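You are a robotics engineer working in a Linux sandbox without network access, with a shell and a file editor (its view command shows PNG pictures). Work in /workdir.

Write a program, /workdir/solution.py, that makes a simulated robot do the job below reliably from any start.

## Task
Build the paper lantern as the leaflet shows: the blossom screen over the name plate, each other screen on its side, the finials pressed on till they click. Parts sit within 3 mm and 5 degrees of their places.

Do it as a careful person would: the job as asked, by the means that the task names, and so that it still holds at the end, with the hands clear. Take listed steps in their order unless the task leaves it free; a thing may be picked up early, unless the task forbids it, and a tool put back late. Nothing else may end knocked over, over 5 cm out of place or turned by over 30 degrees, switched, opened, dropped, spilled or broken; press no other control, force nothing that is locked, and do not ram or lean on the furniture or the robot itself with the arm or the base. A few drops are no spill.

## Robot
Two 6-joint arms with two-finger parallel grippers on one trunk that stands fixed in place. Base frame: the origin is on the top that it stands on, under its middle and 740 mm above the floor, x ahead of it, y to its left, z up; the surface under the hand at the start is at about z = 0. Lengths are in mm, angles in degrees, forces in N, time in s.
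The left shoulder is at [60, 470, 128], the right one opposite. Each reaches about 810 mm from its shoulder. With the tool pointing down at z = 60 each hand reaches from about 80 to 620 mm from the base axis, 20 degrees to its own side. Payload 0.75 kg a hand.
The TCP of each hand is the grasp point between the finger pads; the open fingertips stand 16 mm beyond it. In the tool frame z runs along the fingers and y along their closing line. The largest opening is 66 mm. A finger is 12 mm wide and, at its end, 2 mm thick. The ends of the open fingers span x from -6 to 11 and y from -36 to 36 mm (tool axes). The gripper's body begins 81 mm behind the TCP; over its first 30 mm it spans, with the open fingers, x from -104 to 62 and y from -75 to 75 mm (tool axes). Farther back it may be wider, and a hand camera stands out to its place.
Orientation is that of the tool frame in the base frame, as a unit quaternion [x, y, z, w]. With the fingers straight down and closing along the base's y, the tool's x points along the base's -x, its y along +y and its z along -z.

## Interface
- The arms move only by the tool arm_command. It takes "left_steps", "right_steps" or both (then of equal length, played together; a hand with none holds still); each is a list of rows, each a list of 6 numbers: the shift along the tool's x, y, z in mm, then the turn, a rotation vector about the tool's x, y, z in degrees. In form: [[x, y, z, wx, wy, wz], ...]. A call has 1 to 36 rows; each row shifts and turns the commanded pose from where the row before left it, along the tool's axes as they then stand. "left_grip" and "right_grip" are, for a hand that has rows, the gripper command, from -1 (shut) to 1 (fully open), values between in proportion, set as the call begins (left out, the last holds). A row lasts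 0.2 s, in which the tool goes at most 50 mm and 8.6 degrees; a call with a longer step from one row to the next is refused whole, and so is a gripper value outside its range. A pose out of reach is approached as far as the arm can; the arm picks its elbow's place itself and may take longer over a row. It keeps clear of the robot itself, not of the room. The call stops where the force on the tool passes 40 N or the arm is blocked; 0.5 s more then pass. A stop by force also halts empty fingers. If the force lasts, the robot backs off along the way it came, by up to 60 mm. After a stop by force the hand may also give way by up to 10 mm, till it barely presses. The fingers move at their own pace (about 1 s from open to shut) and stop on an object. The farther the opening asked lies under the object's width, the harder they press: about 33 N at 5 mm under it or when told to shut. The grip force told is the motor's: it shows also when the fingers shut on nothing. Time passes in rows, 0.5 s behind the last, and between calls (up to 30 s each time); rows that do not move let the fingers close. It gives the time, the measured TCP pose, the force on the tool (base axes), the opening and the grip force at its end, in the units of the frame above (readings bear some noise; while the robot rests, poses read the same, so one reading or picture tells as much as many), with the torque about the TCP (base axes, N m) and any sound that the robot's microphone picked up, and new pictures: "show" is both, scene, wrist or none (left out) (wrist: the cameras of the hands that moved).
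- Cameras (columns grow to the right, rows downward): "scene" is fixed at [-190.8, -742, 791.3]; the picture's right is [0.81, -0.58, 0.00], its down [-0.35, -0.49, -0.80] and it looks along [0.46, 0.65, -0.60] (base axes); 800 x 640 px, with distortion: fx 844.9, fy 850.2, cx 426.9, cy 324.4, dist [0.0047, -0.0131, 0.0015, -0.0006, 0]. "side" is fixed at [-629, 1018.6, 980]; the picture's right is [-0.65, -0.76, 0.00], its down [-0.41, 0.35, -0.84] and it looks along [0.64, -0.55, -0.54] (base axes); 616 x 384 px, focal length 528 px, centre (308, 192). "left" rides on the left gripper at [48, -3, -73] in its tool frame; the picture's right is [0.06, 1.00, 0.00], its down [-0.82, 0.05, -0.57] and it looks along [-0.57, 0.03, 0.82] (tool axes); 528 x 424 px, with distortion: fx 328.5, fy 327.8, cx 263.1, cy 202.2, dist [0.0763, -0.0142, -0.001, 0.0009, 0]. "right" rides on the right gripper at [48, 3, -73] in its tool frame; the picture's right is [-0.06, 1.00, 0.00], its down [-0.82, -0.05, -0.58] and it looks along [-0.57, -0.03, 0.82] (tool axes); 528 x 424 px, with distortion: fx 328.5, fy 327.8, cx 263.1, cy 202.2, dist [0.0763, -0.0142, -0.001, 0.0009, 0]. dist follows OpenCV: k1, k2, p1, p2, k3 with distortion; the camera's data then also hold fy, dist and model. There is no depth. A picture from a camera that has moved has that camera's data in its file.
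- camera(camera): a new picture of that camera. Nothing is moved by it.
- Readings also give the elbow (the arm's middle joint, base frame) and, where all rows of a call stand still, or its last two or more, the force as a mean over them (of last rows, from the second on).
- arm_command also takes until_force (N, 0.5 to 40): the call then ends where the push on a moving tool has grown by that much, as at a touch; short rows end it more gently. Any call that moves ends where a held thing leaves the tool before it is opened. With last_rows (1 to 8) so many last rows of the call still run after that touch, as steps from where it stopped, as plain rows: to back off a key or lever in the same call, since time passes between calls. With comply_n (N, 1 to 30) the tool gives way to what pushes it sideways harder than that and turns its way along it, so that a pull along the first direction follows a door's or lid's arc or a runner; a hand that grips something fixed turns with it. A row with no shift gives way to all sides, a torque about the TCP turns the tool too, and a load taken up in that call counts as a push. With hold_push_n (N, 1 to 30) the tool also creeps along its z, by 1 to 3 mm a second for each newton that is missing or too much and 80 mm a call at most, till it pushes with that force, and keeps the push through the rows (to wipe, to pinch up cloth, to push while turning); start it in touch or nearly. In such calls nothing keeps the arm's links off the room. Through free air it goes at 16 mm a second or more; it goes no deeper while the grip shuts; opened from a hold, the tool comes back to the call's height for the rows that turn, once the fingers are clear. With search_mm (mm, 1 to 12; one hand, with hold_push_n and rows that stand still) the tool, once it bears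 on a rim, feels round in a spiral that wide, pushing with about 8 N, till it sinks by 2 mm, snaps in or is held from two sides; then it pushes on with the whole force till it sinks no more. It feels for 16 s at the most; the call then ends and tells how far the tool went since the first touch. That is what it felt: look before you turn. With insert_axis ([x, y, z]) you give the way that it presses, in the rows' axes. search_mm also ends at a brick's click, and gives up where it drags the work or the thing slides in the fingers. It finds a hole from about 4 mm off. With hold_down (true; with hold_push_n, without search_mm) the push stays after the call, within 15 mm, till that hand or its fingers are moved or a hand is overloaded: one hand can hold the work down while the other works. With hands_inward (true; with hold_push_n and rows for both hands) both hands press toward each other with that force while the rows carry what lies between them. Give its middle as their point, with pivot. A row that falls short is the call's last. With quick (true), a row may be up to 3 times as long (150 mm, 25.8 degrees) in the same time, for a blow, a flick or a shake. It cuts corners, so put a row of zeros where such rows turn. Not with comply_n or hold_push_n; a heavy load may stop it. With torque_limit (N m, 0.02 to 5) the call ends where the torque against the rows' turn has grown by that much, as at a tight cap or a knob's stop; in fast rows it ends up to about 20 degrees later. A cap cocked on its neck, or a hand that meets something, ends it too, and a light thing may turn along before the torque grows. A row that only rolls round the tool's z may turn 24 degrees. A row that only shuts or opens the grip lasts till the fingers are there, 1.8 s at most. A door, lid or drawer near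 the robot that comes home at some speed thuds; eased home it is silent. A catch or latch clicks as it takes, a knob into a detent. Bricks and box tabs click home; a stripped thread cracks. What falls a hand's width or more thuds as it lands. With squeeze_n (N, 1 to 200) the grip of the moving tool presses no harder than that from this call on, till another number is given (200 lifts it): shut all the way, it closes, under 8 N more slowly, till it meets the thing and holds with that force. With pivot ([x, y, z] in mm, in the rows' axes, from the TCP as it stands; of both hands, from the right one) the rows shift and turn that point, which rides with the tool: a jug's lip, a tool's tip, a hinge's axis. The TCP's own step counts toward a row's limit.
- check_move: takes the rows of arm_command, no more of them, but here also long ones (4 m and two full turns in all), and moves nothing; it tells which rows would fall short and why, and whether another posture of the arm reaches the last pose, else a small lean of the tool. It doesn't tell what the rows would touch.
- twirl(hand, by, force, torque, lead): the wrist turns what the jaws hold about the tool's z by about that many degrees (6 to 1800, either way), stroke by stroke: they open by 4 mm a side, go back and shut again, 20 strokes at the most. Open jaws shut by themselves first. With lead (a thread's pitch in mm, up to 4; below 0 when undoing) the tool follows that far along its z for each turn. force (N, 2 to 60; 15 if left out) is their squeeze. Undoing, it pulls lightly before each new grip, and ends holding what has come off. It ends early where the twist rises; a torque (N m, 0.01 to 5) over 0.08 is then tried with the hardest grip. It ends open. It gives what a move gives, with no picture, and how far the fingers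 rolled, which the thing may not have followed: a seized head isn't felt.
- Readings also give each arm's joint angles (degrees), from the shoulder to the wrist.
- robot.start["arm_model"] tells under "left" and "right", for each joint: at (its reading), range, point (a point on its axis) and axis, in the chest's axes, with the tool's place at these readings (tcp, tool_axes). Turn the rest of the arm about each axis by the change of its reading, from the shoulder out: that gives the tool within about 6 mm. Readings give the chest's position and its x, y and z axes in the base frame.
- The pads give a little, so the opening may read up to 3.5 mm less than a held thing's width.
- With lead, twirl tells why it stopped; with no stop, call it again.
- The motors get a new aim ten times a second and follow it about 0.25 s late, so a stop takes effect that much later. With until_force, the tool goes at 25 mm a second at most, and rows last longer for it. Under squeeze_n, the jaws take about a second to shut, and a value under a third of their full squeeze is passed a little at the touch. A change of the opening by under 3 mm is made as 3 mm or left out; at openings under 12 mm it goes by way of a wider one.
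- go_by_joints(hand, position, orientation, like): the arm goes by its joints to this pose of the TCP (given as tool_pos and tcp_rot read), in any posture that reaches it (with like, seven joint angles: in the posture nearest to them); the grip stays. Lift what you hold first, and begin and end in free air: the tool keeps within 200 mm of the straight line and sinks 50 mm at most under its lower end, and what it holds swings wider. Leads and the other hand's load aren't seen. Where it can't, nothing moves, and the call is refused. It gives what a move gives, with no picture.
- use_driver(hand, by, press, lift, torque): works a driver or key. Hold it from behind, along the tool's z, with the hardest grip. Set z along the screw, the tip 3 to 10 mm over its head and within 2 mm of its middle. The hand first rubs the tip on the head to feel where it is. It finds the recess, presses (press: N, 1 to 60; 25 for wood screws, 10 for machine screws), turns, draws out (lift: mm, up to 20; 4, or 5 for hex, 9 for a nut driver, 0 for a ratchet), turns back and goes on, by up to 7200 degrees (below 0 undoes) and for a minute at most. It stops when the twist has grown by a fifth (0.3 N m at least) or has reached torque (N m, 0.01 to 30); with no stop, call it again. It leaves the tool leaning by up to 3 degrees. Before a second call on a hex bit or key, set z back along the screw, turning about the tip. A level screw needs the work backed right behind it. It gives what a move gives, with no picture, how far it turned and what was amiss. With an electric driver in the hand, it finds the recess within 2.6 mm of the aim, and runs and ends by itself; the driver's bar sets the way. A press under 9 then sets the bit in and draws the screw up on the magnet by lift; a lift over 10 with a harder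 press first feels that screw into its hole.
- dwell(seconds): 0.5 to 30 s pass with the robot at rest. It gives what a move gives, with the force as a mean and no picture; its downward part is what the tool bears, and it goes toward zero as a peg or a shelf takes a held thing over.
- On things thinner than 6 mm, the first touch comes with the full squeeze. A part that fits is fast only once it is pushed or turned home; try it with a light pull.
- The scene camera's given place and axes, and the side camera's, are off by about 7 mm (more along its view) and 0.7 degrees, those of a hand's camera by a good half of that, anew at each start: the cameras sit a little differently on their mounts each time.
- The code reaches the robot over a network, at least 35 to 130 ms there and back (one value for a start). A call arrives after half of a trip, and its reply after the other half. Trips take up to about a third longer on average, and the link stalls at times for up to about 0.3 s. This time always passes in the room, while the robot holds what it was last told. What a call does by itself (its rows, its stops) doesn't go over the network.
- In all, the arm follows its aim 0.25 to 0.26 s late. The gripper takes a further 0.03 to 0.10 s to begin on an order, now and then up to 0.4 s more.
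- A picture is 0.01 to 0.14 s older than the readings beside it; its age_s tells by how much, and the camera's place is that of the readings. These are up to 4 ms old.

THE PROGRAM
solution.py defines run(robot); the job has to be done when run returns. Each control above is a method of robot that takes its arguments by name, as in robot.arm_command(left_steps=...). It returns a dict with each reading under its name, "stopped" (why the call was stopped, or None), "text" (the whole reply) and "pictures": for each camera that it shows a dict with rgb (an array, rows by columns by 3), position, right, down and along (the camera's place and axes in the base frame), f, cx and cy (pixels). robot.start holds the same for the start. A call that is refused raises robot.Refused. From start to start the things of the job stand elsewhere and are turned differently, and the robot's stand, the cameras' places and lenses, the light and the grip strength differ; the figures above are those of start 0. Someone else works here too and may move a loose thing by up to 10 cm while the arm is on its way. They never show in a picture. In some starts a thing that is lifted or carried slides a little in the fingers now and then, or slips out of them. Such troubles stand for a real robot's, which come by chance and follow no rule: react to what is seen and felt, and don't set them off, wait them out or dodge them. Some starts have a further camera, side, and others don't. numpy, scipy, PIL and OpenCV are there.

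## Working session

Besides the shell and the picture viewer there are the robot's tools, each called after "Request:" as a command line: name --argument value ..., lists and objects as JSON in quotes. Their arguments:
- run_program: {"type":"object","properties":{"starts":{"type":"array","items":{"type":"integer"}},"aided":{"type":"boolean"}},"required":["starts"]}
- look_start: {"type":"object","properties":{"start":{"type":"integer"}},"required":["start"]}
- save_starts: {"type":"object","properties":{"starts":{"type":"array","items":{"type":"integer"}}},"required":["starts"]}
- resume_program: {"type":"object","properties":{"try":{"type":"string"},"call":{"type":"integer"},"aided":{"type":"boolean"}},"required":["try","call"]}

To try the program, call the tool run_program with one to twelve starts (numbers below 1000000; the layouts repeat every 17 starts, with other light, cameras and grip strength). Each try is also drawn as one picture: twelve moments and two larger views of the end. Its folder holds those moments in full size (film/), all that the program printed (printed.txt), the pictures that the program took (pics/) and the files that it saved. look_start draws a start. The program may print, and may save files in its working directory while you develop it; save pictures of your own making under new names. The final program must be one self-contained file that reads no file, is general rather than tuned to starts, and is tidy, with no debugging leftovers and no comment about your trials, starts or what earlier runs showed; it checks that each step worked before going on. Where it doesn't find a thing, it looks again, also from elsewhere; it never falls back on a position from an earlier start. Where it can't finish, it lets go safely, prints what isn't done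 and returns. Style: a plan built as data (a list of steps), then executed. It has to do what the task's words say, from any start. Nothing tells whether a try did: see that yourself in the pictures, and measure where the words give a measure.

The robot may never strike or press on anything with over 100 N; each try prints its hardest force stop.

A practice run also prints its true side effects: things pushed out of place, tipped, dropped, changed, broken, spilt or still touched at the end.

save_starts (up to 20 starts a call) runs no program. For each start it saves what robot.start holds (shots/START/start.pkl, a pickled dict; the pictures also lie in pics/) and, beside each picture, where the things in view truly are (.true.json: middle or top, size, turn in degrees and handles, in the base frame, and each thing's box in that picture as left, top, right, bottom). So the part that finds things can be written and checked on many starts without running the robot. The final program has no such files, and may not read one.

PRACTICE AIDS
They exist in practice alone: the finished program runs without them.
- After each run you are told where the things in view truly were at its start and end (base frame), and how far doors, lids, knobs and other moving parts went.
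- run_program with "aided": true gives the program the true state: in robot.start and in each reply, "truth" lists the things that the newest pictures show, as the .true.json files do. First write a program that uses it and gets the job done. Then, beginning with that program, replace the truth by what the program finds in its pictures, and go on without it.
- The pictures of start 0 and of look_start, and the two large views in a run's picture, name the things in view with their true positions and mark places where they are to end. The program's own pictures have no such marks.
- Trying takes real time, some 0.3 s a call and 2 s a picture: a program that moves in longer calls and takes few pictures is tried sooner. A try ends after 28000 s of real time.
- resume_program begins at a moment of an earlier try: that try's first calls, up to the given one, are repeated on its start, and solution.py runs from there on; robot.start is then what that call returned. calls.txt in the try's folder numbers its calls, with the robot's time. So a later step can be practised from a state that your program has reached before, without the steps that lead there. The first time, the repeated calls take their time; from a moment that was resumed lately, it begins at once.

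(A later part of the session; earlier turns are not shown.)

```bash
cd /workdir && cat src/f_bench.py
```

```text
# ---------------------------------------------------------------- looking and getting about

FLAT = np.array([1.0, 1, 0, 0, 0, 0.6])                 # the ways a thing can move on the table
SLIDING = np.array([1.0, 0.1, 1, 0.3, 0.8, 0.2])        # the ways it can move between the pads
SEATED = np.array([0.5, 0.5, 0.5, 1, 1, 0.5])           # the ways it can move in its seat
ELBOW_ROOM = 25.0                                       # what the arms keep between them
LOOKOUTS = [(230, 110), (280, 300), (240, -110), (220, -290), (400, -130), (100, -200), (400, 100),
            (130, 260), (420, 330), (340, -400), (170, -440), (30, -300), (40, 130), (230, 450)]

Stance = namedtuple("Stance", "swing tilt distance")    # of a camera towards what it looks at
FROM_AFAR, FROM_ABOVE, FROM_THE_SIDE = Stance(0, -10, 390), Stance(0, -10, 310), Stance(0, 40, 230)


def hand_pose(place, yaw, tilt=0):
    """Fingers down at place, the camera looking towards yaw, the fingertips swung that way by tilt."""
    return pose(place) @ turn(Z, yaw) @ pose(axes=FINGERS_DOWN) @ turn(Y, -tilt)


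def backing(seen, thing=None):
    """The Support for the whole world, or for a thing and all that it holds."""
    expected, shares = np.transpose([own for node, own in seen.items() if thing in (None, *node.line())])
    return Support(expected.sum(), expected @ shares / max(expected.sum(), 1))


def is_gone(seen, thing):
    """Whether enough of a thing should show, and too little of it does."""
    whole = backing(seen, thing)
    return (whole.evidence < -length(np.ptp(thing.shape.corners, axis=0)) / 6
            and whole.share < (0.45 if whole.expected > 150 else 0.2))


def open_turns(thing, place):
    """The turns, in a thing's own axes, between which its colours cannot decide; the base keeps its heading."""
    if thing.name == "base":
        return [turn(Z, 90 * round((heading(thing.pose) - heading(place)) / 90))]
    ends = [UPRIGHT, shift(z=TENON + POST_BODY) @ turn(X, 180)] if thing.name == "post" else [UPRIGHT]
    quarters = {"post": 4, "post rack": 2}.get(thing.name, 1)
    return [end @ turn(Z, 90 * quarter) for end in ends for quarter in range(quarters)]


class Bench:
    """The arms, what is known of the things on the table, and the ways of learning more."""

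    def __init__(self, robot):
        self.world, self.things, self.dice = World(), [], np.random.default_rng(1)
        self.arms = self.left, self.right = [Arm(robot, self.world, side) for side in ("left", "right")]
        self.left.partner, self.right.partner = self.right, self.left
        self.base = self.add("base")
        screen_rack, post_rack = self.add("screen rack"), self.add("post rack")
        for name, slot in zip(SCREENS, RACK_SLOTS):
            self.add(name, screen_rack, slot)
        for hole in RACK_HOLES:
            self.add("post", post_rack, hole)
        self.crown = self.add("crown")
        for _ in CORNERS:
            self.add("finial")
        self.trunk = self.world.add("trunk", None, UPRIGHT, FIXED, SHAPES["trunk"])
        self.views, self.seen, self.glimpses, self.haunts, self.setbacks = [], {}, {}, {}, 0
        self.votes = {thing: np.zeros(4) for thing in self.named(*MARKS)}
        for arm in self.arms:
            fit(self.world, [View(robot.start["pictures"][arm.side], arm.camera)], starts=8)

    def add(self, name, rack=None, slot=UPRIGHT):
        thing = self.world.add(name, rack, slot, 0.6 * SEATED, SHAPES[name])
        thing.found = rack is not None
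        self.things.append(thing)
        return thing

    def named(self, *names):
        return [thing for thing in self.things if thing.name in names]

    def is_held(self, thing):
        return thing in (self.left.load, self.right.load)

    def standing(self):
        """The things that are known and that no hand holds."""
        return [thing for thing in (*self.things, self.trunk) if thing.known and not self.is_held(thing)]

    def whim(self):
        """A little chance in a choice, so that a step that failed is tried in another way."""
        return self.dice.exponential(self.setbacks)

    # ---- room to move

    def room(self, points, ignore=None):
        """How far points keep from the table and all that stands on it."""
        least = min(100.0, points[:, 2].min() + 4)
        for thing in self.standing():
            local, corners = apply(inverse(thing.pose), points), thing.shape.corners
            margin = max(least, 0)
            local = local[((local > corners.min(0) - margin) & (local < corners.max(0) + margin)).all(1)]
            if thing is not ignore and len(local):
                least = min(least, *(solid.distance(local).min() for solid in thing.shape.solids))
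        return least

    def clearance(self, arm, angles):
        links, hand = arm.bulk(angles)
        return min(self.room(links) - LINK_RADIUS, self.room(hand))

    def apart(self, arm, way, others=None):
        """How far arm keeps from the other arm along a way."""
        other = arm.partner
        middles, radii = (np.concatenate(c) for c in zip(*map(other.balls, others or [other.angles])))
        return min((cdist(own, middles) - size[:, None] - radii).min() for own, size in map(arm.balls, way))

    def way_to(self, arm, target):
        """Joint angles that lead over everything to target; a load is kept low where there is room."""
        for height, bow in itertools.product((50, 100), (0, 70, 140)) if arm.load else []:
            rise, across, fall = arm.route(target, height, bow)
            first, *between, last = (self.clearance(arm, angles) for angles in across)
            if min(first, last) > 12 and min(between, default=np.inf) > min(22, first + 4, last + 4):
                return rise + across + fall
        highest = max(POST_TOP + 6, *(apply(t.pose, t.shape.corners)[:, 2].max() for t in self.standing()))
        return sum(arm.route(target, highest + 22), [])

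    def go(self, arm, target, gap=None):
        way = self.way_to(arm, target)
        if self.apart(arm, way) < ELBOW_ROOM:
            self.park(arm.partner)
        arm.travel(way, gap)

    def park(self, arm):
        """Draw an arm back to its own side of the table."""
        place = arm.shoulder + [230, -0.1 * arm.shoulder[1], 130]
        if length(arm.hand.place - place) > 40:
            arm.travel(self.way_to(arm, hand_pose(place, 0)))

    def watch(self, arm, point, stance, across=None, drop=0):
        """Bring arm's camera to where it sees point, as near to stance as there is room for.

        It looks square to the direction across if it can, and the other hand stays free to sink by drop.
        """
        other = arm.partner
        others = other.line(other.angles, up(other.hand.pose, -drop), 40) if drop else []
        options = []
        for swing, tilt, distance in itertools.product(range(-80, 81, 20), range(-20, 51, 10), range(230, 391, 40)):
            T = hand_pose((0, 0, 0), arm.bearing(point) + swing, tilt)
            sight = (T @ turn(Y, -22))[:3, 2]
            T[:3, 3] = point - distance * sight - apply(T, arm.camera.local[:3, 3])
            cost = (np.abs(np.subtract(stance, (swing, tilt, distance))) / [30, 10, 30]).sum() + 0.3 * self.whim()
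            cost += 6 * (self.room(point - np.outer(np.arange(40, 220, 8), sight)) <= 0)
            options.append((cost + (0 if across is None else 6 * abs(sight @ across)), T))
        for _, T in sorted(options, key=lambda option: option[0])[:150]:
            if self.room(apply(T, arm.outline())) > 30 and arm.strain(T) < 1:
                way = self.way_to(arm, T)
                if self.apart(arm, way) < ELBOW_ROOM and not other.load:
                    self.park(other)
                if min(self.apart(arm, way), self.apart(arm, way[-1:], others)) > ELBOW_ROOM:
                    arm.travel(way, None if arm.load else OPEN)
                    return True
        return False

    # ---- following known things

    def allow_for(self, thing, scale):
        """Allow for how a thing may have moved since the last look."""
        if self.is_held(thing):
            self.world.loosen(thing, 0.7 * scale * SLIDING, inverse(thing.local))
        elif thing.parent is not None:
            self.world.loosen(thing, 0.07 * scale * SEATED)
        elif scale > 1 or "rack" not in thing.name:
            self.world.slide(thing, 0.3 * scale * FLAT)

    def lose(self, thing):
        self.world.hang(thing, None, thing.pose)
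        thing.found = False
        if thing in self.votes:
            self.votes[thing] = np.zeros(4)

    def look(self, *arms):
        """Take pictures and bring the world up to date; what is no longer in its place is looked for in them."""
        world, known = self.world, [thing for thing in self.things if thing.known]
        self.views = [arm.view() for arm in arms]
        for thing in known:
            self.allow_for(thing, 1)
        for thing in self.haunts:
            if not thing.found:
                self.find_in_haunts(thing)
        before = world.save()
        fit(world, self.views, starts=6)
        self.seen = support(world, self.views)
        doubtful = [thing for thing in known if backing(self.seen, thing).evidence < -7
                    or self.is_held(thing) and self.seen[thing].share < (0.4 if thing.name in SHINY else 0.7)]
        if doubtful:
            first, seen = world.save(), self.seen
            world.restore(before)
            for arm in arms:
                arm.slacken(2)
            for thing in doubtful:
                self.allow_for(thing, 12 if thing.parent else 20)
            fit(world, self.views, starts=14)
            self.seen = support(world, self.views)
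            if backing(self.seen).evidence < backing(seen).evidence + 16:
                world.restore(first)
                self.seen = seen
        gone = [thing for thing in doubtful
                if thing.parent is None and "rack" not in thing.name and is_gone(self.seen, thing)]
        for thing in gone:
            self.lose(thing)
        if gone:
            self.detect()
        if self.base in gone and not self.base.known:
            raise Trouble("the base is not where it was")
        self.read_marks()

    def read_marks(self):
        """Turn the base and the posts, till they are worked on, by the quarters that their marks have shown."""
        for thing, votes in self.votes.items():
            if thing.known and self.seen[thing].expected > 20 and self.seen[thing].share > 0.45:
                votes += sum(quarter_votes(self.world, view, thing) for view in self.views)
                self.world.spin(thing, turn(Z, 90 * votes.argmax()))
                votes[:] = np.roll(votes, -votes.argmax())

    # ---- finding things

    def sort_screens(self, rack, view, labels):
        """Tell by their colours which screen stands in which slot of the rack; tells whether that was plain."""
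        band = list(itertools.product(range(-50, 51, 5), range(-12, 13, 2), [SCREEN_HEIGHT - 3]))
        seen = labels_at(view, labels, np.array([apply(rack.pose @ slot, band) for slot in RACK_SLOTS]))
        shares = np.array([(seen == rail).mean(1) for rail in RAILS])
        for screen, slot in zip(self.named(*SCREENS), shares.argmax(1)):
            self.world.hang(screen, rack, RACK_SLOTS[slot], 0.6 * SEATED)
        return shares.max(1).min() > 0.1 and len(set(shares.argmax(1))) == len(SCREENS)

    def bear_out(self, thing, place, view, labels):
        """Put thing at place and fit it; gives the share of its edges that show, and whether that is proof enough."""
        world = self.world
        world.hang(thing, None, place)
        uneven = (thing is self.crown) * np.array((8, 3, 3) if thing in self.haunts else (3, 0, 0))
        world.slide(thing, (30, 30, *uneven, 5))
        world.tie(thing, view.camera, thing.middle, np.linalg.svd([thing.middle - view.camera.place])[2][1:], 2.5)
        thing.found = True
        if thing.name == "screen rack" and not self.sort_screens(thing, view, labels):
            return 0, False
        fit(world, self.views, starts=10)
        self.seen = support(world, self.views)
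        proof = [node for node in self.things if thing in node.line() and "rack" in thing.name]
        return backing(self.seen, thing).share, all(
            self.seen[node].expected > 12 and self.seen[node].share > (0.65 if node is thing else 0.5)
            for node in (thing, *proof))

    def recognise(self, thing, view, labels):
        """Match a thing by its colours; it is found if its edges bear the match out, else only glimpsed."""
        world = self.world
        points, materials = template(world, thing, self.dice)
        before = best = world.save(), self.seen
        most = 0
        for rank, rest in enumerate(RESTS[thing.name]):
            score, place = best_match(world, view, labels, apply(rest, points), materials, self.dice)
            if score > 0.2:
                self.glimpses.setdefault(thing, apply(place @ rest, points).mean(0))
            for T in open_turns(thing, place) if score > 0.35 else []:
                share, proved = self.bear_out(thing, place @ rest @ T, view, labels)
                if share - 0.25 * rank > most:
                    most, best = share - 0.25 * rank, (world.save(), self.seen) if proved else before
                world.restore(before[0])
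        world.restore(best[0])
        self.seen = best[1]
        return thing.found

    def find_in_haunts(self, thing):
        """See whether a dropped thing has fallen into the seat that it came from or was bound for."""
        before = self.world.save()
        for host, seat in self.haunts[thing]:
            self.world.hang(thing, host, seat, (2, 2, 8, 2, 2, 1))
            thing.found = True
            fit(self.world, self.views, starts=8)
            seen = support(self.world, self.views)[thing]
            if seen.expected > 25 and seen.share > 0.65:
                return
            self.world.restore(before)

    def recheck(self, thing):
        """Recognise a thing afresh in the newest pictures; what was known stands unless they show it otherwise."""
        before, seen, middle = self.world.save(), self.seen, thing.middle
        self.lose(thing)
        self.detect()
        if not thing.known or length(thing.middle - middle) < 3:
            self.world.restore(before)
            self.seen = seen

    def detect(self):
        """Look through the newest pictures for all that is missing, the large things first."""
        self.glimpses = {}
        for view in self.views:
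            labels, absent = None, set()
            for thing in self.things:
                if not thing.found and thing.name not in absent:
                    labels = unexplained(self.world, view) if labels is None else labels
                    if self.recognise(thing, view, labels):
                        labels = None
                    else:
                        absent.add(thing.name)

    def look_at(self, point, stance):
        """Look at a point with whichever arm can."""
        for arm in sorted(self.arms, key=lambda arm: length(arm.shoulder - point)):
            if self.watch(arm, point, stance):
                self.look(arm)
                self.detect()
                return True
        return False

    def search(self, things, spots, swings=(0, 60, -60)):
        """Look at one spot after another, and again from other sides, till the things are found."""
        for swing, spot in itertools.product(swings, spots):
            if all(thing.known for thing in things):
                break
            self.look_at(np.r_[spot, 0.0], FROM_AFAR._replace(swing=swing))
            for thing, place in self.glimpses.items():
                if not thing.known and thing.name in (wanted.name for wanted in things):
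                    self.look_at(place, FROM_ABOVE._replace(swing=swing))

    def is_oriented(self, thing):
        votes = self.votes.get(thing)
        return thing.known and (votes is None or votes[0] - votes[1:].max() > 0.8)

    def orient(self, things):
        """Look at things from several sides till it is plain how each is turned."""
        for swing in (30, -30, 70, -70, 0):
            self.look_at(np.mean([thing.middle for thing in things], 0), Stance(swing, 0, 270))
            if all(map(self.is_oriented, things)):
                return
        raise Trouble(f"cannot see which way the {things[0].name} is turned")
```

```bash
cd /workdir && cat src/d_arm.py; cat tmp/inj.py tmp/inj1.py; cat tmp/mk.sh tmp/mkres.sh
```

```text
# ---------------------------------------------------------------- an arm

JOINT_ERROR = (1.5, 1.2, 1.2, 3.0, 1.8, 3.5)        # how far a joint may truly be from its reading
HAND_SLACK = np.array([0.7, 0.7, 0.7, 0.3, 0.3, 0.3])  # what changes with posture, about the wrist
MOUNT_ERROR = (3.0, 3.0, 3.5, 0.45, 0.45, 0.45)
MOST_SWING, LEAST_BEND = 75.5, 28.0                 # the waist clears the body, the elbow stays bent
READY = np.array([45.0, 0, 90, 0, 90, 0])
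FIXED = np.zeros(6)
OPEN, WRIST, LINK_RADIUS, FOOT_RADIUS = 66.0, 200.0, 55.0, 95.0
HOUSING = np.array([*itertools.product(np.linspace(-110, 70, 10), np.linspace(-83, 83, 9), (-78, -110, -140)),
                    *itertools.product((38, 58), (-12, 0, 12), [-66])])     # the gripper's body, with a margin
MOST_ROWS = 36


class Trouble(Exception):
    """A step did not go as meant."""


def lens_pose(picture):
    return square_up(picture["position"], picture["right"], picture["down"], picture["along"])


class Arm:
    """One arm, its true pose kept in the world's tree, and its ways of moving."""

    def __init__(self, robot, world, side):
        self.robot, self.world, self.side = robot, world, side
        start = robot.start
        model = start["arm_model"][side]
        self.used = [k for k, axis in enumerate(model["axis"]) if any(axis)]
        self.limits = np.array(model["range"], float)[self.used].T + [[3], [-3]]
        self.limits[1, 0], self.limits[0, 2] = MOST_SWING, LEAST_BEND
        chest = square_up(start["chest position"], *start["chest axes"])
        self.shoulder = apply(chest, model["point"][1])
        self.links, self.joints, before = [], [], np.eye(4)
        for k, error in zip(self.used, JOINT_ERROR):
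            z = unit(model["axis"][k])
            x = unit(np.cross(z, np.eye(3)[np.abs(z).argmin()]))
            frame = chest @ square_up(model["point"][k], x, np.cross(z, x), z)
            self.links.append(inverse(before) @ frame @ turn(Z, -model["at"][k]))
            parent = self.joints[-1] if self.joints else None
            self.joints.append(world.add("joint", parent, self.links[-1], (0, 0, 0, 0, 0, error)))
            before = frame
        self.links.append(inverse(before) @ chest @ square_up(model["tcp"], *model["tool_axes"]))
        self.hand = world.add("hand", self.joints[-1], self.links[-1], FIXED)
        self.slacken(1)
        self.fingers = [world.add("finger", self.hand, np.eye(4), FIXED, finger_shape(s)) for s in (1, -1)]
        self.angles, self.bias, self.heard = np.zeros(6), np.zeros(6), ""
        self.load = self.partner = None
        self.aim = np.array(model["at"])[self.used]
        mount = inverse(self.tool(self.aim, true=False)) @ lens_pose(start["pictures"][side])
        self.camera = world.add("camera", self.hand, mount, MOUNT_ERROR)
        self.note(start)
        world.tie(self.hand, None, self.hand.place, np.eye(3), 6)
        self.reach = length(self.frames([0, 0, LEAST_BEND, 0, 0, 0])[4][:3, 3] - self.shoulder)
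        self.aim = self.nearest(pose(self.hand.place, FINGERS_DOWN), true=False)

    # ---- kinematics

    def frames(self, angles, true=True):
        """The joints' frames and the tool's: where they truly are, or where they are read to be."""
        T, frames = np.eye(4), []
        for link, joint, angle, now in zip(self.links, self.joints, angles, self.angles):
            T = T @ (joint.local @ turn(Z, angle - now) if true else link @ turn(Z, angle))
            frames.append(T)
        return frames + [T @ (self.hand.local if true else self.links[-1])]

    def tool(self, angles, true=True):
        return self.frames(angles, true)[-1]

    @property
    def tip(self):
        """The point that counts: the foot of what the hand holds, else the grasp point."""
        return pose(self.load.local[:3, 3]) if self.load else np.eye(4)

    def nearest(self, target, seed=None, true=True):
        """The joint angles that put the tip where target would, the tool leaning as little as the limits ask."""
        tip = self.tip if true else np.eye(4)
        angles = np.array(self.angles if seed is None else seed, float)
        low, high = self.limits[:, :5] if true else np.full((2, 5), np.inf) * [[-1], [1]]
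        weight, stride, last = np.array([1, 1, 1, 0.2, 0.2, 0.2]), 20.0, np.zeros(5)
        for _ in range(60):
            *joints, T = self.frames(angles, true)
            T = T @ tip
            axes, points = np.array([F[:3, 2] for F in joints]), np.array([F[:3, 3] for F in joints])
            J = np.hstack([np.radians(np.cross(axes, T[:3, 3] - points)) @ T[:3, :3], axes @ T[:3, :3]]).T
            room = np.c_[np.clip([low - angles[:5], high - angles[:5]], -stride, stride), [-360, 360]]
            room[1] = np.maximum(room[1], room[0] + 1e-6)
            change = lsq_linear(weight[:, None] * J, weight * step_between(T, target @ tip), room, method="bvls").x
            angles = np.r_[angles[:5] + change[:5], wrap(angles[5] + change[5])]
            if length(change) < 0.02:
                break
            stride, last = stride * (0.6 if change[:5] @ last < 0 else 1), change[:5]
        return np.clip(angles, *self.limits) if true else angles

    def strain(self, target):
        """By how many degrees the tool has to lean away from target to get to its place."""
        if length(apply(target, -WRIST * Z) - self.shoulder) > self.reach + 50:
            return np.inf
        miss = step_between(self.tool(self.nearest(target, READY)) @ self.tip, target @ self.tip)
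        return length(miss[3:]) if length(miss[:3]) < 2 else np.inf

    def within_reach(self, target, seed=None):
        angles = self.nearest(target, seed)
        if length(((self.tool(angles) - target) @ self.tip)[:3, 3]) > 2:
            raise Trouble(f"the {self.side} arm cannot reach {np.round(target[:3, 3])}")
        return angles

    def bearing(self, place):
        return np.degrees(np.arctan2(*(place - self.shoulder)[1::-1]))

    # ---- readings

    def note(self, reply):
        def value(name):
            return reply[f"{self.side}_{name}"]

        reading = pose(value("tool_pos"), Rotation.from_quat(value("tcp_rot")).as_matrix())
        angles = self.nearest(reading, np.array(value("joint angles"))[self.used], true=False)
        change, self.angles = angles - self.angles, angles
        for joint, degrees in zip(self.joints, change):
            joint.local = joint.local @ turn(Z, degrees)
        keep = 0.99 * np.exp(-length(change) / 25)
        self.world.fade(self.hand, self.links[-1], keep)
        self.slacken(np.sqrt(1 - keep ** 2))
        self.gap, self.force = value("finger_gap"), np.array(value("ft_force"))
        self.heard += str(reply.get("heard") or "")
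        for finger, side in zip(self.fingers, (1, -1)):
            finger.local = shift(y=side * self.gap / 2)

    def slacken(self, scale):
        self.world.loosen(self.hand, scale * HAND_SLACK, shift(z=-WRIST))

    def view(self):
        reply = self.robot.camera(camera=self.side)
        self.heard += str(reply.get("heard") or "")
        return View(reply["pictures"][self.side], self.camera)

    def body(self, gap):
        """Points that outline the hand, in the tool's axes."""
        finger = np.array([(x * (5 + 0.28 * back) + 2.4 - 0.08 * back, gap / 2 + y * (1.7 + 0.45 * back), 16 - back)
                           for x in (-1, 0, 1) for y in (0.2, 1) for back in range(0, 57, 8)])
        return np.vstack([finger, finger * [1, -1, 1], HOUSING])

    def outline(self):
        held = [apply(self.load.local, self.load.shape.edges[::7, :3])] if self.load else []
        return np.vstack([self.body(self.gap), *held])

    def bulk(self, angles):
        """Points along the middles of the links, and points that outline the hand and its load."""
        *joints, T = self.frames(angles)
        spine = [F[:3, 3] for F in (joints[1], joints[2], joints[4])] + [apply(T, (0, 0, -120))]
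        return np.vstack([np.linspace(a, b, 8) for a, b in zip(spine, spine[1:])]), apply(T, self.outline())

    def balls(self, angles):
        """Middles and radii of balls that cover the arm."""
        links, hand = self.bulk(angles)
        return np.vstack([links, hand]), np.r_[np.full(len(links), LINK_RADIUS), np.full(len(hand), 5)]

    # ---- moves

    def droop(self, angles):
        """By how much each joint rests short of its aim: what weight does, and what friction adds either way."""
        T = self.tool(angles)
        reach = length((T[:3, 3] - WRIST * T[:3, 2] - self.shoulder)[:2])
        weight = np.array([0, 0.46 - 0.0029 * reach, 0.38, 0, -0.87, 0])
        return weight, np.array([0.13, 0.0014 * reach, 0.3, 0.12, 0.18, 0.12])

    def forget_aim(self):
        self.aim, self.bias = self.angles + self.droop(self.angles)[0], np.zeros(6)

    def play(self, aims, gap=None, **options):
        """Send one row for each set of joint aims; raises Trouble if the arm is stopped or falls short."""
        if gap is not None:
            options[f"{self.side}_grip"] = float(np.clip(2 * gap / OPEN - 1, -1, 1))
        for first in range(0, len(aims), MOST_ROWS):
            chunk = aims[first:first + MOST_ROWS]
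            poses = [self.tool(angles, true=False) for angles in (self.aim, *chunk)]
            options[f"{self.side}_steps"] = [step_between(A, B).tolist() for A, B in zip(poses, poses[1:])]
            reply = self.robot.arm_command(**options)
            self.note(reply)
            self.partner.note(reply)
            self.aim = chunk[-1]
            if reply["stopped"] or f"{self.side} hand out of reach" in reply["text"]:
                self.forget_aim()
                raise Trouble(f"the {self.side} arm did not get through: {reply['stopped'] or 'out of reach'}")

    def rows_to(self, start, end, pace):
        """Joint aims from start to end, no more than pace mm a row."""
        count = 1
        while True:
            aims = np.linspace(start, end, count + 1)
            poses = [self.tool(angles, true=False) for angles in aims]
            steps = np.array([step_between(A, B) for A, B in zip(poses, poses[1:])]).reshape(-1, 2, 3)
            excess = (np.linalg.norm(steps, axis=2) / [pace, 7.5]).max()
            if excess <= 1:
                return list(aims[1:])
            count = int(np.ceil(count * excess))

    def line(self, start, target, spacing=30):
        """Joint angles along the straight way from the pose at start to target."""
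        T = self.tool(start)
        step = step_between(T, target)
        count = int(max(length(step[:3]) / spacing, length(step[3:]) / 7)) + 1
        way = [start]
        for k in range(1, count + 1):
            way.append(self.within_reach(T @ step_pose(step * k / count), way[-1]))
        return way[1:]

    def follow(self, way, pace, **options):
        aims = [self.aim]
        for angles in way:
            aims += self.rows_to(aims[-1], np.clip(angles, *(self.limits + [[-1.2], [1.2]])), pace)
        self.play(aims[1:] + aims[-1:], **options)

    def route(self, target, height, bow=0):
        """Three runs of joint angles: up till the hand and its load are above height, across, down to target.

        The way across swings in towards the shoulder by bow.
        """
        points = self.outline()

        def raised(T, inward=0):
            T = pose(inward * unit((self.shoulder - T[:3, 3]) * [1, 1, 0])) @ T
            return up(T, max(0, height - apply(T, points)[:, 2].min()))

        end = self.within_reach(target, READY)
        *rise, top = self.line(self.angles, raised(self.hand.pose))
        *fall, over = self.line(end, raised(self.tool(end)))
        count = int((np.abs(over - top) / [5, 5, 5, 12, 12, 15]).max() + bow / 25) + 2
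        across = [self.nearest(raised(self.tool(angles), bow * np.sin(phase)), angles)
                  for angles, phase in zip(np.linspace(top, over, count), np.linspace(0, np.pi, count))]
        return rise, across, [*fall[::-1], end]

    def travel(self, way, gap=None):
        self.follow([angles + self.droop(angles)[0] for angles in way], 35, gap=gap)
        weight, friction = self.droop(self.angles)
        self.bias = np.zeros(6)
        if np.any(np.abs(self.aim - self.angles - weight) > friction + 1.5):
            self.forget_aim()

    def ease(self, target, pace=4, free=True, **options):
        """Go straight and slowly to target, leading each joint by its friction; in free air, learn its bias."""
        way = self.line(self.angles, target, 10)
        weight, friction = self.droop(way[-1])
        start = before = self.angles
        lead = np.clip(self.aim - start - weight - self.bias, -friction, friction)
        aims = []
        for angles in way:
            lead = np.clip(lead + (angles - before) / 0.1 * friction, -friction, friction)
            aims.append(angles + weight + self.bias + lead)
            before = angles
        self.follow(aims, pace, **options)
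        if free:
            lag = self.aim - self.angles - weight
            slid = (self.angles - start) * np.sign(lead) > 0.15
            seen = np.where(slid, lag - lead, np.clip(self.bias, lag - friction, lag + friction))
            self.bias = np.clip(self.bias + 0.6 * (seen - self.bias), -2, 2)

    def drag(self, way):
        """Shift the hand along way against friction, aiming ahead of it by what it lags; then take the pull off."""
        goal, aim = self.hand.place + way, self.tool(self.aim)
        for _ in range(5):
            rest = (goal - self.hand.place) * [1, 1, 0]
            if length(rest) > 3:
                aim = pose(rest * min(1, 25 / length(rest))) @ aim
                self.follow(self.line(self.aim, aim, 10), 3)
        self.ease(self.hand.pose, free=False)

    def set_gap(self, gap, **options):
        self.play([self.aim] * 6, gap, **options)

# fault injection: INJ = list of (part name, side, phase, value); each used once, in order of occurrence
def _drop(arm):
    log('INJECT drop',arm.robot.count,arm.load.name,arm.load.middle)
    arm.set_gap(HANDLING[arm.load.name].width+10);arm.set_gap(0)
    raise Trouble('injected drop')
def _due(arm,phase):
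    for j in INJ:
        if arm.load and j[0] in arm.load.name and j[1]==arm.side:
            return j if j[2]==phase else None
_travel,_ease=Arm.travel,Arm.ease
def travel(s,way,gap=None):
    j=_due(s,'travel')
    if j:
        INJ.remove(j);_travel(s,way[:max(1,int(len(way)*j[3]))]);_drop(s)
    _travel(s,way,gap)
def ease(s,target,*a,**k):
    j=_due(s,'lift')
    if j:
        INJ.remove(j);_ease(s,up(s.hand.pose,j[3]),6,free=False);_drop(s)
    _ease(s,target,*a,**k)
    j=_due(s,'seat')
    if j and _B[0].move.host:
        m=_B[0].move;d=step_between(on(m.host,m.seat),m.part.pose)
        if d[2]<j[3] and length(d[:2])<5: INJ.remove(j);_drop(s)
Arm.travel,Arm.ease=travel,ease
_B=[None];_carry2=carry_out
def carry_out(b,step,sb):
    _B[0]=b;return _carry2(b,step,sb)

INJ=[]
R_='finial','right','travel'
SETS={(173,97):[('post','left','travel',.15),(*R_,.2),(*R_,.4)],
(211,52):[('post','left','travel',.5),('crown','left','lift',20),(*R_,.35)],
(194,72):[('screen','left','lift',30),('crown','left','travel',.2),(*R_,.1),('finial','left','lift',20)],
(216,116):[('post','left','travel',.8),('finial','left','travel',.15),(*R_,.6)],
(223,117):[('crown','left','seat',29),('finial','right','lift',25),(*R_,.3),('finial','left','seat',17)],
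(178,100):[('crown','left','travel',.55),(*R_,.25),(*R_,.25)]}
_run3=run
def run(robot):
    x=next(np.array(t['centre'][:2]) for t in robot.start['truth'] if 'base' in t['name'])
    INJ[:]=SETS[min(SETS,key=lambda k:length(k-x))];log('INJ',INJ);_run3(robot)
#!/bin/bash
# usage: mk.sh extra.py ...
cd /workdir; cat src/*.py tmp/rec.py "$@" > solution.py; python3 -m py_compile solution.py
#!/bin/bash
# mkres.sh run call stop [extra.py]
cd /workdir; cat src/*.py tmp/rec.py tmp/dev.py tmp/res.py $4 > solution.py
echo "CALL=$2;STATE='/workdir/runs/$1/state$2.pkl';STOP=$3" >> solution.py; python3 -m py_compile solution.py
```

```bash
cd /workdir && diff tmp/sol031.py tmp/cur.py
```

```text
832,833c832,836
<     def route(self, target, height):
<         """Three runs of joint angles: up till the hand and its load are above height, across, down to target."""
---
>     def route(self, target, height, bow=0):
>         """Three runs of joint angles: up till the hand and its load are above height, across, down to target.
> 
>         The way across swings in towards the shoulder by bow.
>         """
836c839,840
<         def raised(T):
---
>         def raised(T, inward=0):
>             T = pose(inward * unit((self.shoulder - T[:3, 3]) * [1, 1, 0])) @ T
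842,843c846,848
<         count = int((np.abs(over - top) / [5, 5, 5, 12, 12, 15]).max()) + 2
<         across = [self.nearest(raised(self.tool(angles)), angles) for angles in np.linspace(top, over, count)]
---
>         count = int((np.abs(over - top) / [5, 5, 5, 12, 12, 15]).max() + bow / 25) + 2
>         across = [self.nearest(raised(self.tool(angles), bow * np.sin(phase)), angles)
>                   for angles, phase in zip(np.linspace(top, over, count), np.linspace(0, np.pi, count))]
1005,1006c1010,1011
< LOOKOUTS = [(230, 110), (280, 300), (240, -110), (220, -290), (400, -130),
<             (100, -200), (400, 100), (130, 260), (420, 330), (340, -400)]
---
> LOOKOUTS = [(230, 110), (280, 300), (240, -110), (220, -290), (400, -130), (100, -200), (400, 100),
>             (130, 260), (420, 330), (340, -400), (170, -440), (30, -300), (40, 130), (230, 450)]
1031c1036
<     """The turns of a match that are worth trying: the base keeps its heading, the post rack is nearly square."""
---
>     """The turns, in a thing's own axes, between which its colours cannot decide; the base keeps its heading."""
1033,1034c1038,1041
<         return [90 * round((heading(thing.pose) - heading(place)) / 90)]
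<     return [0, 90] if thing.name == "post rack" else [0]
---
>         return [turn(Z, 90 * round((heading(thing.pose) - heading(place)) / 90))]
>     ends = [UPRIGHT, shift(z=TENON + POST_BODY) @ turn(X, 180)] if thing.name == "post" else [UPRIGHT]
>     quarters = {"post": 4, "post rack": 2}.get(thing.name, 1)
>     return [end @ turn(Z, 90 * quarter) for end in ends for quarter in range(quarters)]
1054c1061
<         self.views, self.seen, self.glimpses, self.setbacks = [], {}, {}, 0
---
>         self.views, self.seen, self.glimpses, self.haunts, self.setbacks = [], {}, {}, {}, 0
1104,1107c1111,1114
<         highest = max(POST_TOP + 6, *(apply(t.pose, t.shape.corners)[:, 2].max() for t in self.standing()))
<         for height in [45, 100] * bool(arm.load) + [highest + 22]:
<             rise, across, fall = arm.route(target, height)
<             if height > highest or all(self.clearance(arm, angles) > 22 for angles in across):
---
>         for height, bow in itertools.product((50, 100), (0, 70, 140)) if arm.load else []:
>             rise, across, fall = arm.route(target, height, bow)
>             first, *between, last = (self.clearance(arm, angles) for angles in across)
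>             if min(first, last) > 12 and min(between, default=np.inf) > min(22, first + 4, last + 4):
1108a1116,1117
>         highest = max(POST_TOP + 6, *(apply(t.pose, t.shape.corners)[:, 2].max() for t in self.standing()))
>         return sum(arm.route(target, highest + 22), [])
1169a1179,1181
>         for thing in self.haunts:
>             if not thing.found:
>                 self.find_in_haunts(thing)
1220c1232,1233
<         world.slide(thing, (30, 30, 3 * (thing is self.crown), 0, 0, 5))
---
>         uneven = (thing is self.crown) * np.array((8, 3, 3) if thing in self.haunts else (3, 0, 0))
>         world.slide(thing, (30, 30, *uneven, 5))
1242,1243c1255,1256
<             for degrees in open_turns(thing, place) if score > 0.35 else []:
<                 share, proved = self.bear_out(thing, place @ rest @ turn(Z, degrees), view, labels)
---
>             for T in open_turns(thing, place) if score > 0.35 else []:
>                 share, proved = self.bear_out(thing, place @ rest @ T, view, labels)
1250a1264,1275
>     def find_in_haunts(self, thing):
>         """See whether a dropped thing has fallen into the seat that it came from or was bound for."""
>         before = self.world.save()
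>         for host, seat in self.haunts[thing]:
>             self.world.hang(thing, host, seat, (2, 2, 8, 2, 2, 1))
>             thing.found = True
>             fit(self.world, self.views, starts=8)
>             seen = support(self.world, self.views)[thing]
>             if seen.expected > 25 and seen.share > 0.65:
>                 return
>             self.world.restore(before)
> 
1307,1309c1332,1334
< def finial_grasp(yaw, tilt, depth):
<     """A grasp of the dome, whose middle lies depth beyond the grasp point."""
<     return hand_pose((0, 0, FINIAL_BALL), yaw, tilt) @ shift(-1.5, 0, -depth)
---
> def finial_grasp(yaw, tilt, depth, rest=UPRIGHT):
>     """A grasp of the dome of a finial that rests as given; the dome's middle lies depth beyond the grasp point."""
>     return inverse(rest) @ hand_pose(apply(rest, FINIAL_BALL * Z), yaw, tilt) @ shift(-1.5, 0, -depth)
1319c1344,1345
<         [], 20, 36, 360, 25, [TENON]),
---
>         [hand_pose((0, 0, 104), yaw, tilt) @ shift(z=-8) for yaw in range(0, 360, 90) for tilt in (45, -45, 55, -55)],
>         20, 36, 360, 25, [TENON]),
1321c1347
<         [turn(Z, side) @ hand_pose((0, CROWN_BAR, 18), yaw, tilt)
---
>         [turn(Z, side) @ hand_pose((0, CROWN_BAR, 15), yaw, tilt)
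1325,1326c1351,1353
<         [finial_grasp(yaw, tilt, 7) for yaw in range(0, 360, 20) for tilt in (0, 10, -10, 20, -20, 30)],
<         [finial_grasp(0, 55, 9.5), finial_grasp(0, 90, 8), finial_grasp(180, -90, 8)],
---
>         [finial_grasp(yaw, tilt, 5) for yaw in range(0, 360, 20) for tilt in (0, 10, -10, 20, -20, 30)],
>         [finial_grasp(yaw, tilt, 8 + abs(tilt) / 24, RESTS["finial"][1])
>          for yaw in (0, 180, 28, -28, 152, -152) for tilt in (0, 18, -18, 35, -35)],
1388a1416
>             askew = abs(grasp[2, 1]) > 0.1          # the part will turn as the fingers shut: a last resort
1389a1418
>             cost += (np.inf if host else 100) if askew else 0
1430c1459
<         """Straight to the seat if that is easy; else a finial is stood between the arms, or laid there more handily."""
---
>         """Straight to the seat if that is easy, else by way of a place from which it is."""
1436c1465
<             if name != "finial" or part in self.brought or part.parent is host:
---
>             if part.parent or (part in self.brought if name == "finial" else not is_lying(part)):
1438c1467,1471
<         if best.arm is None and name == "finial":
---
>         if best.arm is None and name == "post":     # a fallen post is stood in its rack again
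>             seats = [hole @ turn(Z, degrees) for hole in RACK_HOLES for degrees in range(0, 360, 90)]
>             for part in filter(is_lying, parts):
>                 best = self.better_move(best, self.left, part, *self.named("post rack"), seats)
>         if best.arm is None and name == "finial":   # a finial is stood between the arms, or laid there more handily
1552,1553c1585,1586
<         rest = 2 if part.name == "finial" else 0
<         end = max(rest, self.overhang(arm, host, seat))
---
>         rest = 2 if part.name == "finial" else 0    # till it is pressed home
>         end = max(rest, self.overhang(arm, host, seat)) if rest else 0
1578a1612,1615
> 
>         def lower(depth, pace):
>             arm.follow([arm.nearest(up(arm.tool(start), -depth), start)], pace)
> 
1580c1617
<             arm.follow([arm.nearest(up(arm.tool(start), -depth), start)], 2.6)
---
>             lower(depth, 2.6)
1583,1584c1620,1622
<         arm.follow([start], 10, gap=PRESSING.opening + 4)
<         arm.ease(up(arm.hand.pose, 30), 10)
---
>         lower(5 + depth / 2, 10)                    # ease off, then open wide so that the dome cannot be caught
>         arm.set_gap(HANDLING["finial"].opening)
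>         arm.ease(up(arm.hand.pose, 50), 10, free=False)
1652c1690
<         """Bring a part of that name to its seat, by way of the table if need be."""
---
>         """Bring a part of that name to its seat, in several moves if need be."""
1656,1657c1694,1698
<             if self.accept(name, host, seat):
<                 return
---
>             if any(part.parent is host for part in self.loose(name)):
>                 self.watch(self.right, up(on(host, seat), HANDLING[name].stages[-1])[:3, 3], FROM_THE_SIDE)
>                 self.look(*self.arms)
>                 if self.accept(name, host, seat):
>                     return
1661,1663c1702,1704
<             _, arm, part, _, _, goal = self.move
<             if self.move.host is host:
<                 self.insert(arm, host, goal)
---
>             _, arm, part, _, bearer, goal = self.move
>             (self.insert if bearer else self.put_down)(arm, bearer, goal)
>             if bearer is host:
1666d1706
<             self.put_down(arm, None, goal)
1667a1708,1710
>             if name in MARKS:
>                 self.votes[part] = np.zeros(4)
>                 self.orient([part])
1698c1741
<             arm.set_gap(None)
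---
>             arm.set_gap(None if arm.load else min(arm.gap + 10, OPEN))
1700a1744
>                 self.haunts[arm.load] = [place for place in (self.origin, self.move[-2:]) if place[0]]
```

```bash
cd /workdir && cat tmp/dev.py tmp/rec.py tmp/res.py tmp/t28.py | head -150; ls runs/033_start130 | head -20; cut -c1-200 runs/033_start130/log.txt | head -60
```

```text
import pickle,time,os
np.set_printoptions(precision=2,suppress=True,linewidth=200)
_print=print
def log(*a):
    with open('log.txt','a') as f: _print(*a,file=f)
def print(*a): log('>>>',*a);_print(*a)
def overlay(world,view,sc=2):
    e=expected_edges(world,view)
    o,s=find_edges(view,e,np.full(len(e.owner),4.))
    ok=((np.abs(o)<1.2)&(s>.15)).any(1)
    im=cv2.resize((255*(np.clip(view.rgb,0,255)/255)**.75).astype('u1')[...,::-1].copy(),None,fx=sc,fy=sc,interpolation=cv2.INTER_CUBIC)
    for p,k in zip(e.pixel,ok):
        cv2.circle(im,tuple(np.round(((p+.5)*sc-.5)*16).astype(int)),16,(0,255,0) if k else (255,0,255),-1,cv2.LINE_AA,4)
    return im
def _wrap(cls,name,after=None,before=None):
    f=getattr(cls,name)
    def g(s,*a,**k):
        if before: before(s,*a,**k)
        r=f(s,*a,**k)
        if after: after(s,r,*a,**k)
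        return r
    g.__name__=name;setattr(cls,name,g)
def _n(s): return s.left.robot.count
def _seen(s): return ' '.join(f'{t.name[:8]}:{a}/{b:.2f}' for t,(a,b) in s.seen.items() if a>5 and t.name!='finger')
def _draw(s):
    for v in s.views: cv2.imwrite(f'o{_n(s):03d}_{"left" if v.camera is s.left.camera else "right"}.jpg',overlay(s.world,v))
def _looked(s,r,*arms):
    log('look',_n(s),''.join(a.side[0] for a in arms),_seen(s));_draw(s);m=getattr(s,'move',None)
    if m: log('    miss',step_between(on(m.host,m.seat),m.part.pose),'inhand',step_between(np.eye(4),m.part.local@m.grasp),m.arm.gap,m.arm.force)
_wrap(Bench,'look',_looked)
def _rec(s,r,t,v,l):
    if r: log('found',t.name,t.middle,round(heading(t.pose)),round(lean(t.pose)),_seen(s));_draw(s)
_wrap(Bench,'recognise',_rec)
_wrap(Bench,'lose',None,lambda s,t:log('LOSE',_n(s),t.name,t.middle,s.seen.get(t)))
_wrap(Bench,'watch',lambda s,r,arm,p,*a,**k:log('watch',arm.side,r,p,arm.hand.place,round(180-lean(arm.hand.pose))))
_wrap(Bench,'orient',lambda s,r,ts:log('oriented',[(t.name,np.round(t.place[:2]),round(heading(t.pose)),s.votes.get(t)) for t in ts]))
_wrap(Builder,'next_move',lambda s,m,*a:log('MOVE',_n(s),m.part.name,m.arm.side,round(m.cost,1),'from',m.part.place,'tilt',round(180-lean(m.part.pose@m.grasp)),'to',on(m.host,m.seat)[:3,3]))
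_wrap(Builder,'close_on',lambda s,r,arm,part,grasp,h:log('  closed',_n(s),step_between(part.pose@grasp,arm.hand.pose),arm.gap))
_wrap(Builder,'press_home',lambda s,r,seat:log('  pressed',_n(s)))
_wrap(Builder,'sits',lambda s,r,part,host,seat:log('SITS',part.name,r,step_between(on(host,seat),part.pose),s.seen[part].expected,round(s.seen[part].share,2)))
def flat_pose(x,y,z,a): return shift(x,y,z)@turn(Z,a)
def offs(arm): return np.array([heading(inverse(l@turn(Z,a))@j.local) for l,a,j in zip(arm.links,arm.angles,arm.joints)])
class _P(pickle.Pickler):
    def persistent_id(s,o):
        if isinstance(o,Recorder): return 'robot'
        if isinstance(o,type) and globals().get(o.__name__) is o: return 'c:'+o.__name__
        for k,v in SHAPES.items():
            if o is v: return 's:'+k
def dump_state(shop,extra=None):
    v,shop.views=shop.views,[]
    _P(open(f'state{_n(shop)}.pkl','wb')).dump((shop,extra));shop.views=v
def load_state(f,robot):
    class U(pickle.Unpickler):
        def persistent_load(s,k): return robot if k=='robot' else globals()[k[2:]] if k[0]=='c' else SHAPES[OLD.get(k[2:],k[2:])]
    b,i=U(open(f,'rb')).load()
    for t in b.things: t.name=OLD.get(t.name,t.name)
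    b.__dict__.setdefault('haunts',{})
    return b,i
OLD={v:k for k,v in SCREENS.items()}
_wrap(Bench,'find_in_haunts',lambda s,r,t:s.haunts.get(t) and log('   haunts',t.name,t.found,t.place))
_carry=carry_out
def carry_out(b,step,sb):
    i=next((i for i,s in enumerate(PLAN) if s is step),-1)
    log('=====',_n(b),i,step.title,round(time.process_time()));dump_state(b,i);return _carry(b,step,sb)
_run=run
def run(robot): _run(Recorder(robot))
_bm=best_match
def best_match(w,v,l,p,mat,d):
    o=_bm(w,v,l,p,mat,d)
    if o[0]>.1: log('   match',MATERIALS[np.bincount(mat).argmax()],round(o[0],2),o[1][:3,3],round(heading(o[1])))
    return o
_wrap(Bench,'bear_out',lambda s,r,t,*a:log('   bear',t.name,round(r[0],2),r[1],t.place,' '.join(f'{n.name[:6]}:{a}/{b:.2f}' for n,(a,b) in s.seen.items() if t in n.line())))


class Recorder:
    def __init__(s,robot):
        import pickle
        s.count=0;s._r=robot;s.start=robot.start;s.Refused=robot.Refused;s._f=open('rec.pkl','wb');s._p=pickle;s._save('start',{},robot.start)
    def _save(s,name,k,r):
        r=dict(r)
        if r.get('pictures'): r['pictures']={c:{**p,'rgb':cv2.imencode('.png',np.asarray(p['rgb']))[1]} for c,p in r['pictures'].items()}
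        s._p.dump((name,k,r),s._f);s._f.flush()
    def __getattr__(s,name):
        def call(**k):
            s.count+=1
            try: r=getattr(s._r,name)(**k)
            except s._r.Refused as e:
                s._save(name,k,{'refused':str(e)});raise
            s._save(name,k,r);return r
        return call

def run(robot):
    r=Recorder(robot);r.count=CALL
    b,i=load_state(STATE,r)
    if not hasattr(b,'brought'): b.brought=set()
    for a in b.arms: a.robot=r
    sb=(Trouble,robot.Refused)
    left=list(itertools.dropwhile(lambda step: carry_out(b,step,sb),PLAN[i:STOP]))
    print('left',[s.title for s in left])
from off import *
R=readrec(glob.glob("runs/"+sys.argv[1]+"*")[0],False);s=sys.argv[5] if len(sys.argv)>5 else 'left'
for i in range(int(sys.argv[2]),int(sys.argv[3])+1):
    n,k,r=R[i]
    if n=='camera': continue
    t=[t['centre'] for t in r.get('truth',[]) if sys.argv[4] in t['name'] and np.linalg.norm(np.array(t['centre'][:2])-r[s+'_tool_pos'][:2])<50]
    print(i,len(k.get(s+'_steps',[])),r.get(s+'_tool_pos'),r.get(s+'_ft_force'),r.get(s+'_finger_gap'),r.get(s+'_grasp_force'),*t)
calls.txt
film
film.png
log.txt
o003_left.jpg
o005_left.jpg
o007_left.jpg
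o010_right.jpg
o012_right.jpg
o014_left.jpg
o016_left.jpg
o018_left.jpg
o020_left.jpg
o022_left.jpg
o025_left.jpg
o027_left.jpg
o038_left.jpg
o040_left.jpg
o042_left.jpg
o044_left.jpg
INJ [('post', 'left', 'travel', 0.5), ('crown', 'left', 'lift', 20), ('finial', 'right', 'travel', 0.35)]
===== 0 0 find the parts 1
watch left True [230. 110.   0.] [212.5 154.9 299.1] 9
look 3 l 
   match walnut 0.6 [189.52  32.96   0.  ] -85
   bear base 0.65 True [204.57  53.44   0.  ] base:223/0.65
found base [204.57  53.44  53.96] 4 0 base:223/0.65
   match pine 0.42 [ 219.93 -130.53    0.  ] -3
   bear screen rack 0 False [ 219.93 -130.53    0.  ] screen:0/0.00 snowfl:0/0.00 leaf s:0/0.00 blosso:0/0.00 bamboo:0/0.00
   match walnut 0.37 [273.3 255.8   0. ] -19
   bear post rack 0.18 False [275.41 258.97   0.  ] post r:54/0.26 post:15/0.80 post:0/0.00 post:57/0.05 post:68/0.09
   bear post rack 0.16 False [272.98 259.44   0.  ] post r:60/0.18 post:64/0.08 post:21/0.52 post:49/0.10 post:0/0.00
   match walnut 0.68 [380.85 259.51   0.  ] -176
   bear crown 0.86 True [384.14 261.89   9.49] crown:267/0.86
found crown [384.14 261.89  15.49] -175 0 base:219/0.64 crown:267/0.86
   match gold 0.43 [136.11  73.    33.3 ] -164
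   bear finial 0.19 False [135.74  72.23  33.3 ] finial:16/0.19
   match gold 0.37 [135.15  75.6   33.3 ] -118
   bear finial 0.17 False [142.93  88.89  44.6 ] finial:23/0.17
watch left True [207.95  55.19  53.96] [159.6  120.1  214.23] 10
look 5 l base:244/0.74 crown:85/0.99
   match pine 0.43 [ 222.48 -142.56    0.  ] -177
   bear screen rack 0 False [ 222.48 -142.56    0.  ] screen:0/0.00 snowfl:0/0.00 leaf s:0/0.00 blosso:0/0.00 bamboo:0/0.00
   match walnut 0.12 [190.16 -46.22   0.  ] 68
   match gold 0.57 [ 379.57 -131.03    0.  ] -31
   bear finial 0.86 True [ 383.59 -139.96    0.  ] finial:14/0.86
   match gold 0.65 [ 383.59 -136.94    0.  ] 132
   bear finial 0.81 True [ 390.84 -148.12   11.3 ] finial:16/0.81
found finial [ 383.59 -139.96   16.  ] -31 0 base:283/0.86 crown:93/0.99 finial:14/0.86
oriented [('base', array([207.,  56.]), -87, array([ 0.9 , -0.3 , -0.3 , -0.15]))]
watch left True [230. 110.   0.] [212.23 154.84 299.71] 10
look 7 l base:232/0.72 crown:246/0.83 finial:13/0.92
   match pine 0.47 [ 221.17 -139.09    0.  ] 0
   bear screen rack 0 False [ 221.17 -139.09    0.  ] screen:0/0.00 snowfl:0/0.00 leaf s:0/0.00 blosso:0/0.00 bamboo:0/0.00
   match walnut 0.27 [240.41 -46.96   0.  ] 84
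watch right True [ 220.9  -136.87   43.61] [ 210.9 -164.8  268.8] 9
look 10 r base:158/0.99 crown:153/0.93 finial:11/1.00
   match pine 0.47 [ 222.08 -143.03    0.  ] 0
   bear screen rack 0.95 True [ 221.85 -143.63    0.  ] screen:89/0.97 snowfl:115/0.97 leaf s:140/0.99 blosso:130/0.93 bamboo:123/0.89
found screen rack [ 221.85 -143.63   12.5 ] 0 0 base:157/0.99 screen r:89/0.97 snowflak:115/0.97 leaf scr:140/0.99 blossom :130/0.93 bamboo s:123/0.89 crown:154/0.92 finial:11/1.00
   match walnut 0.27 [ 192.45 -137.63   25.  ] 95
   match gold 0.67 [ 323.91 -249.34    0.  ] -38
   bear finial 0.86 True [ 324.63 -249.54    0.  ] finial:29/0.86
   match gold 0.5 [ 329.2  -248.99    0.  ] -158
   bear finial 0.91 True [ 341.4  -244.75   11.3 ] finial:22/0.91
found finial [ 324.63 -249.54   16.  ] -38 0 base:157/0.99 screen r:89/0.97 snowflak:117/0.97 leaf scr:139/0.99 blossom :130/0.93 bamboo s:123/0.89 crown:155/0.92 finial:11/1.00 finial:29/0.86
watch right True [237.47 -43.07  82.23] [ 214.81 -107.93  300.45] 0
look 12 r base:214/0.98 screen r:44/0.98 snowflak:23/1.00 leaf scr:107/0.99 blossom :81/0.89 bamboo s:27/0.81 crown:193/0.90 finial:28/0.93
   match pine 0.27 [206.98 201.68   0.  ] 172
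watch left True [280. 300.   0.] [246.57 333.27 297.19] 10
look 14 l base:70/1.00 crown:199/0.87
   match walnut 0.73 [213.35 267.25   0.  ] -1
   bear post rack 0.69 True [212.91 267.56  -0.  ] post r:38/0.97 post:56/0.71 post:74/0.59 post:47/0.66 post:52/0.62
   bear post rack 0.56 False [209.32 265.43   0.  ] post r:51/0.47 post:21/0.33 post:69/0.70 post:40/0.40 post:62/0.66
found post rack [212.91 267.56  10.75] 0 0 base:70/1.00 post rac:38/0.97 post:56/0.71 post:74/0.59 post:47/0.66 post:52/0.62 crown:199/0.87
watch left True [213.14 267.58  80.5 ] [173.25 298.69 254.93] 0
look 16 l base:152/1.00 post rac:59/0.97 post:93/0.59 post:64/0.64 post:96/0.57 post:63/0.78 crown:220/0.95
   match gold 0.14 [249.46 236.87  21.5 ] -1
   match gold 0.13 [233.68 237.3   21.5 ] -36
watch left True [213.28 267.48  80.49] [218.75 321.45 253.67] 0
```

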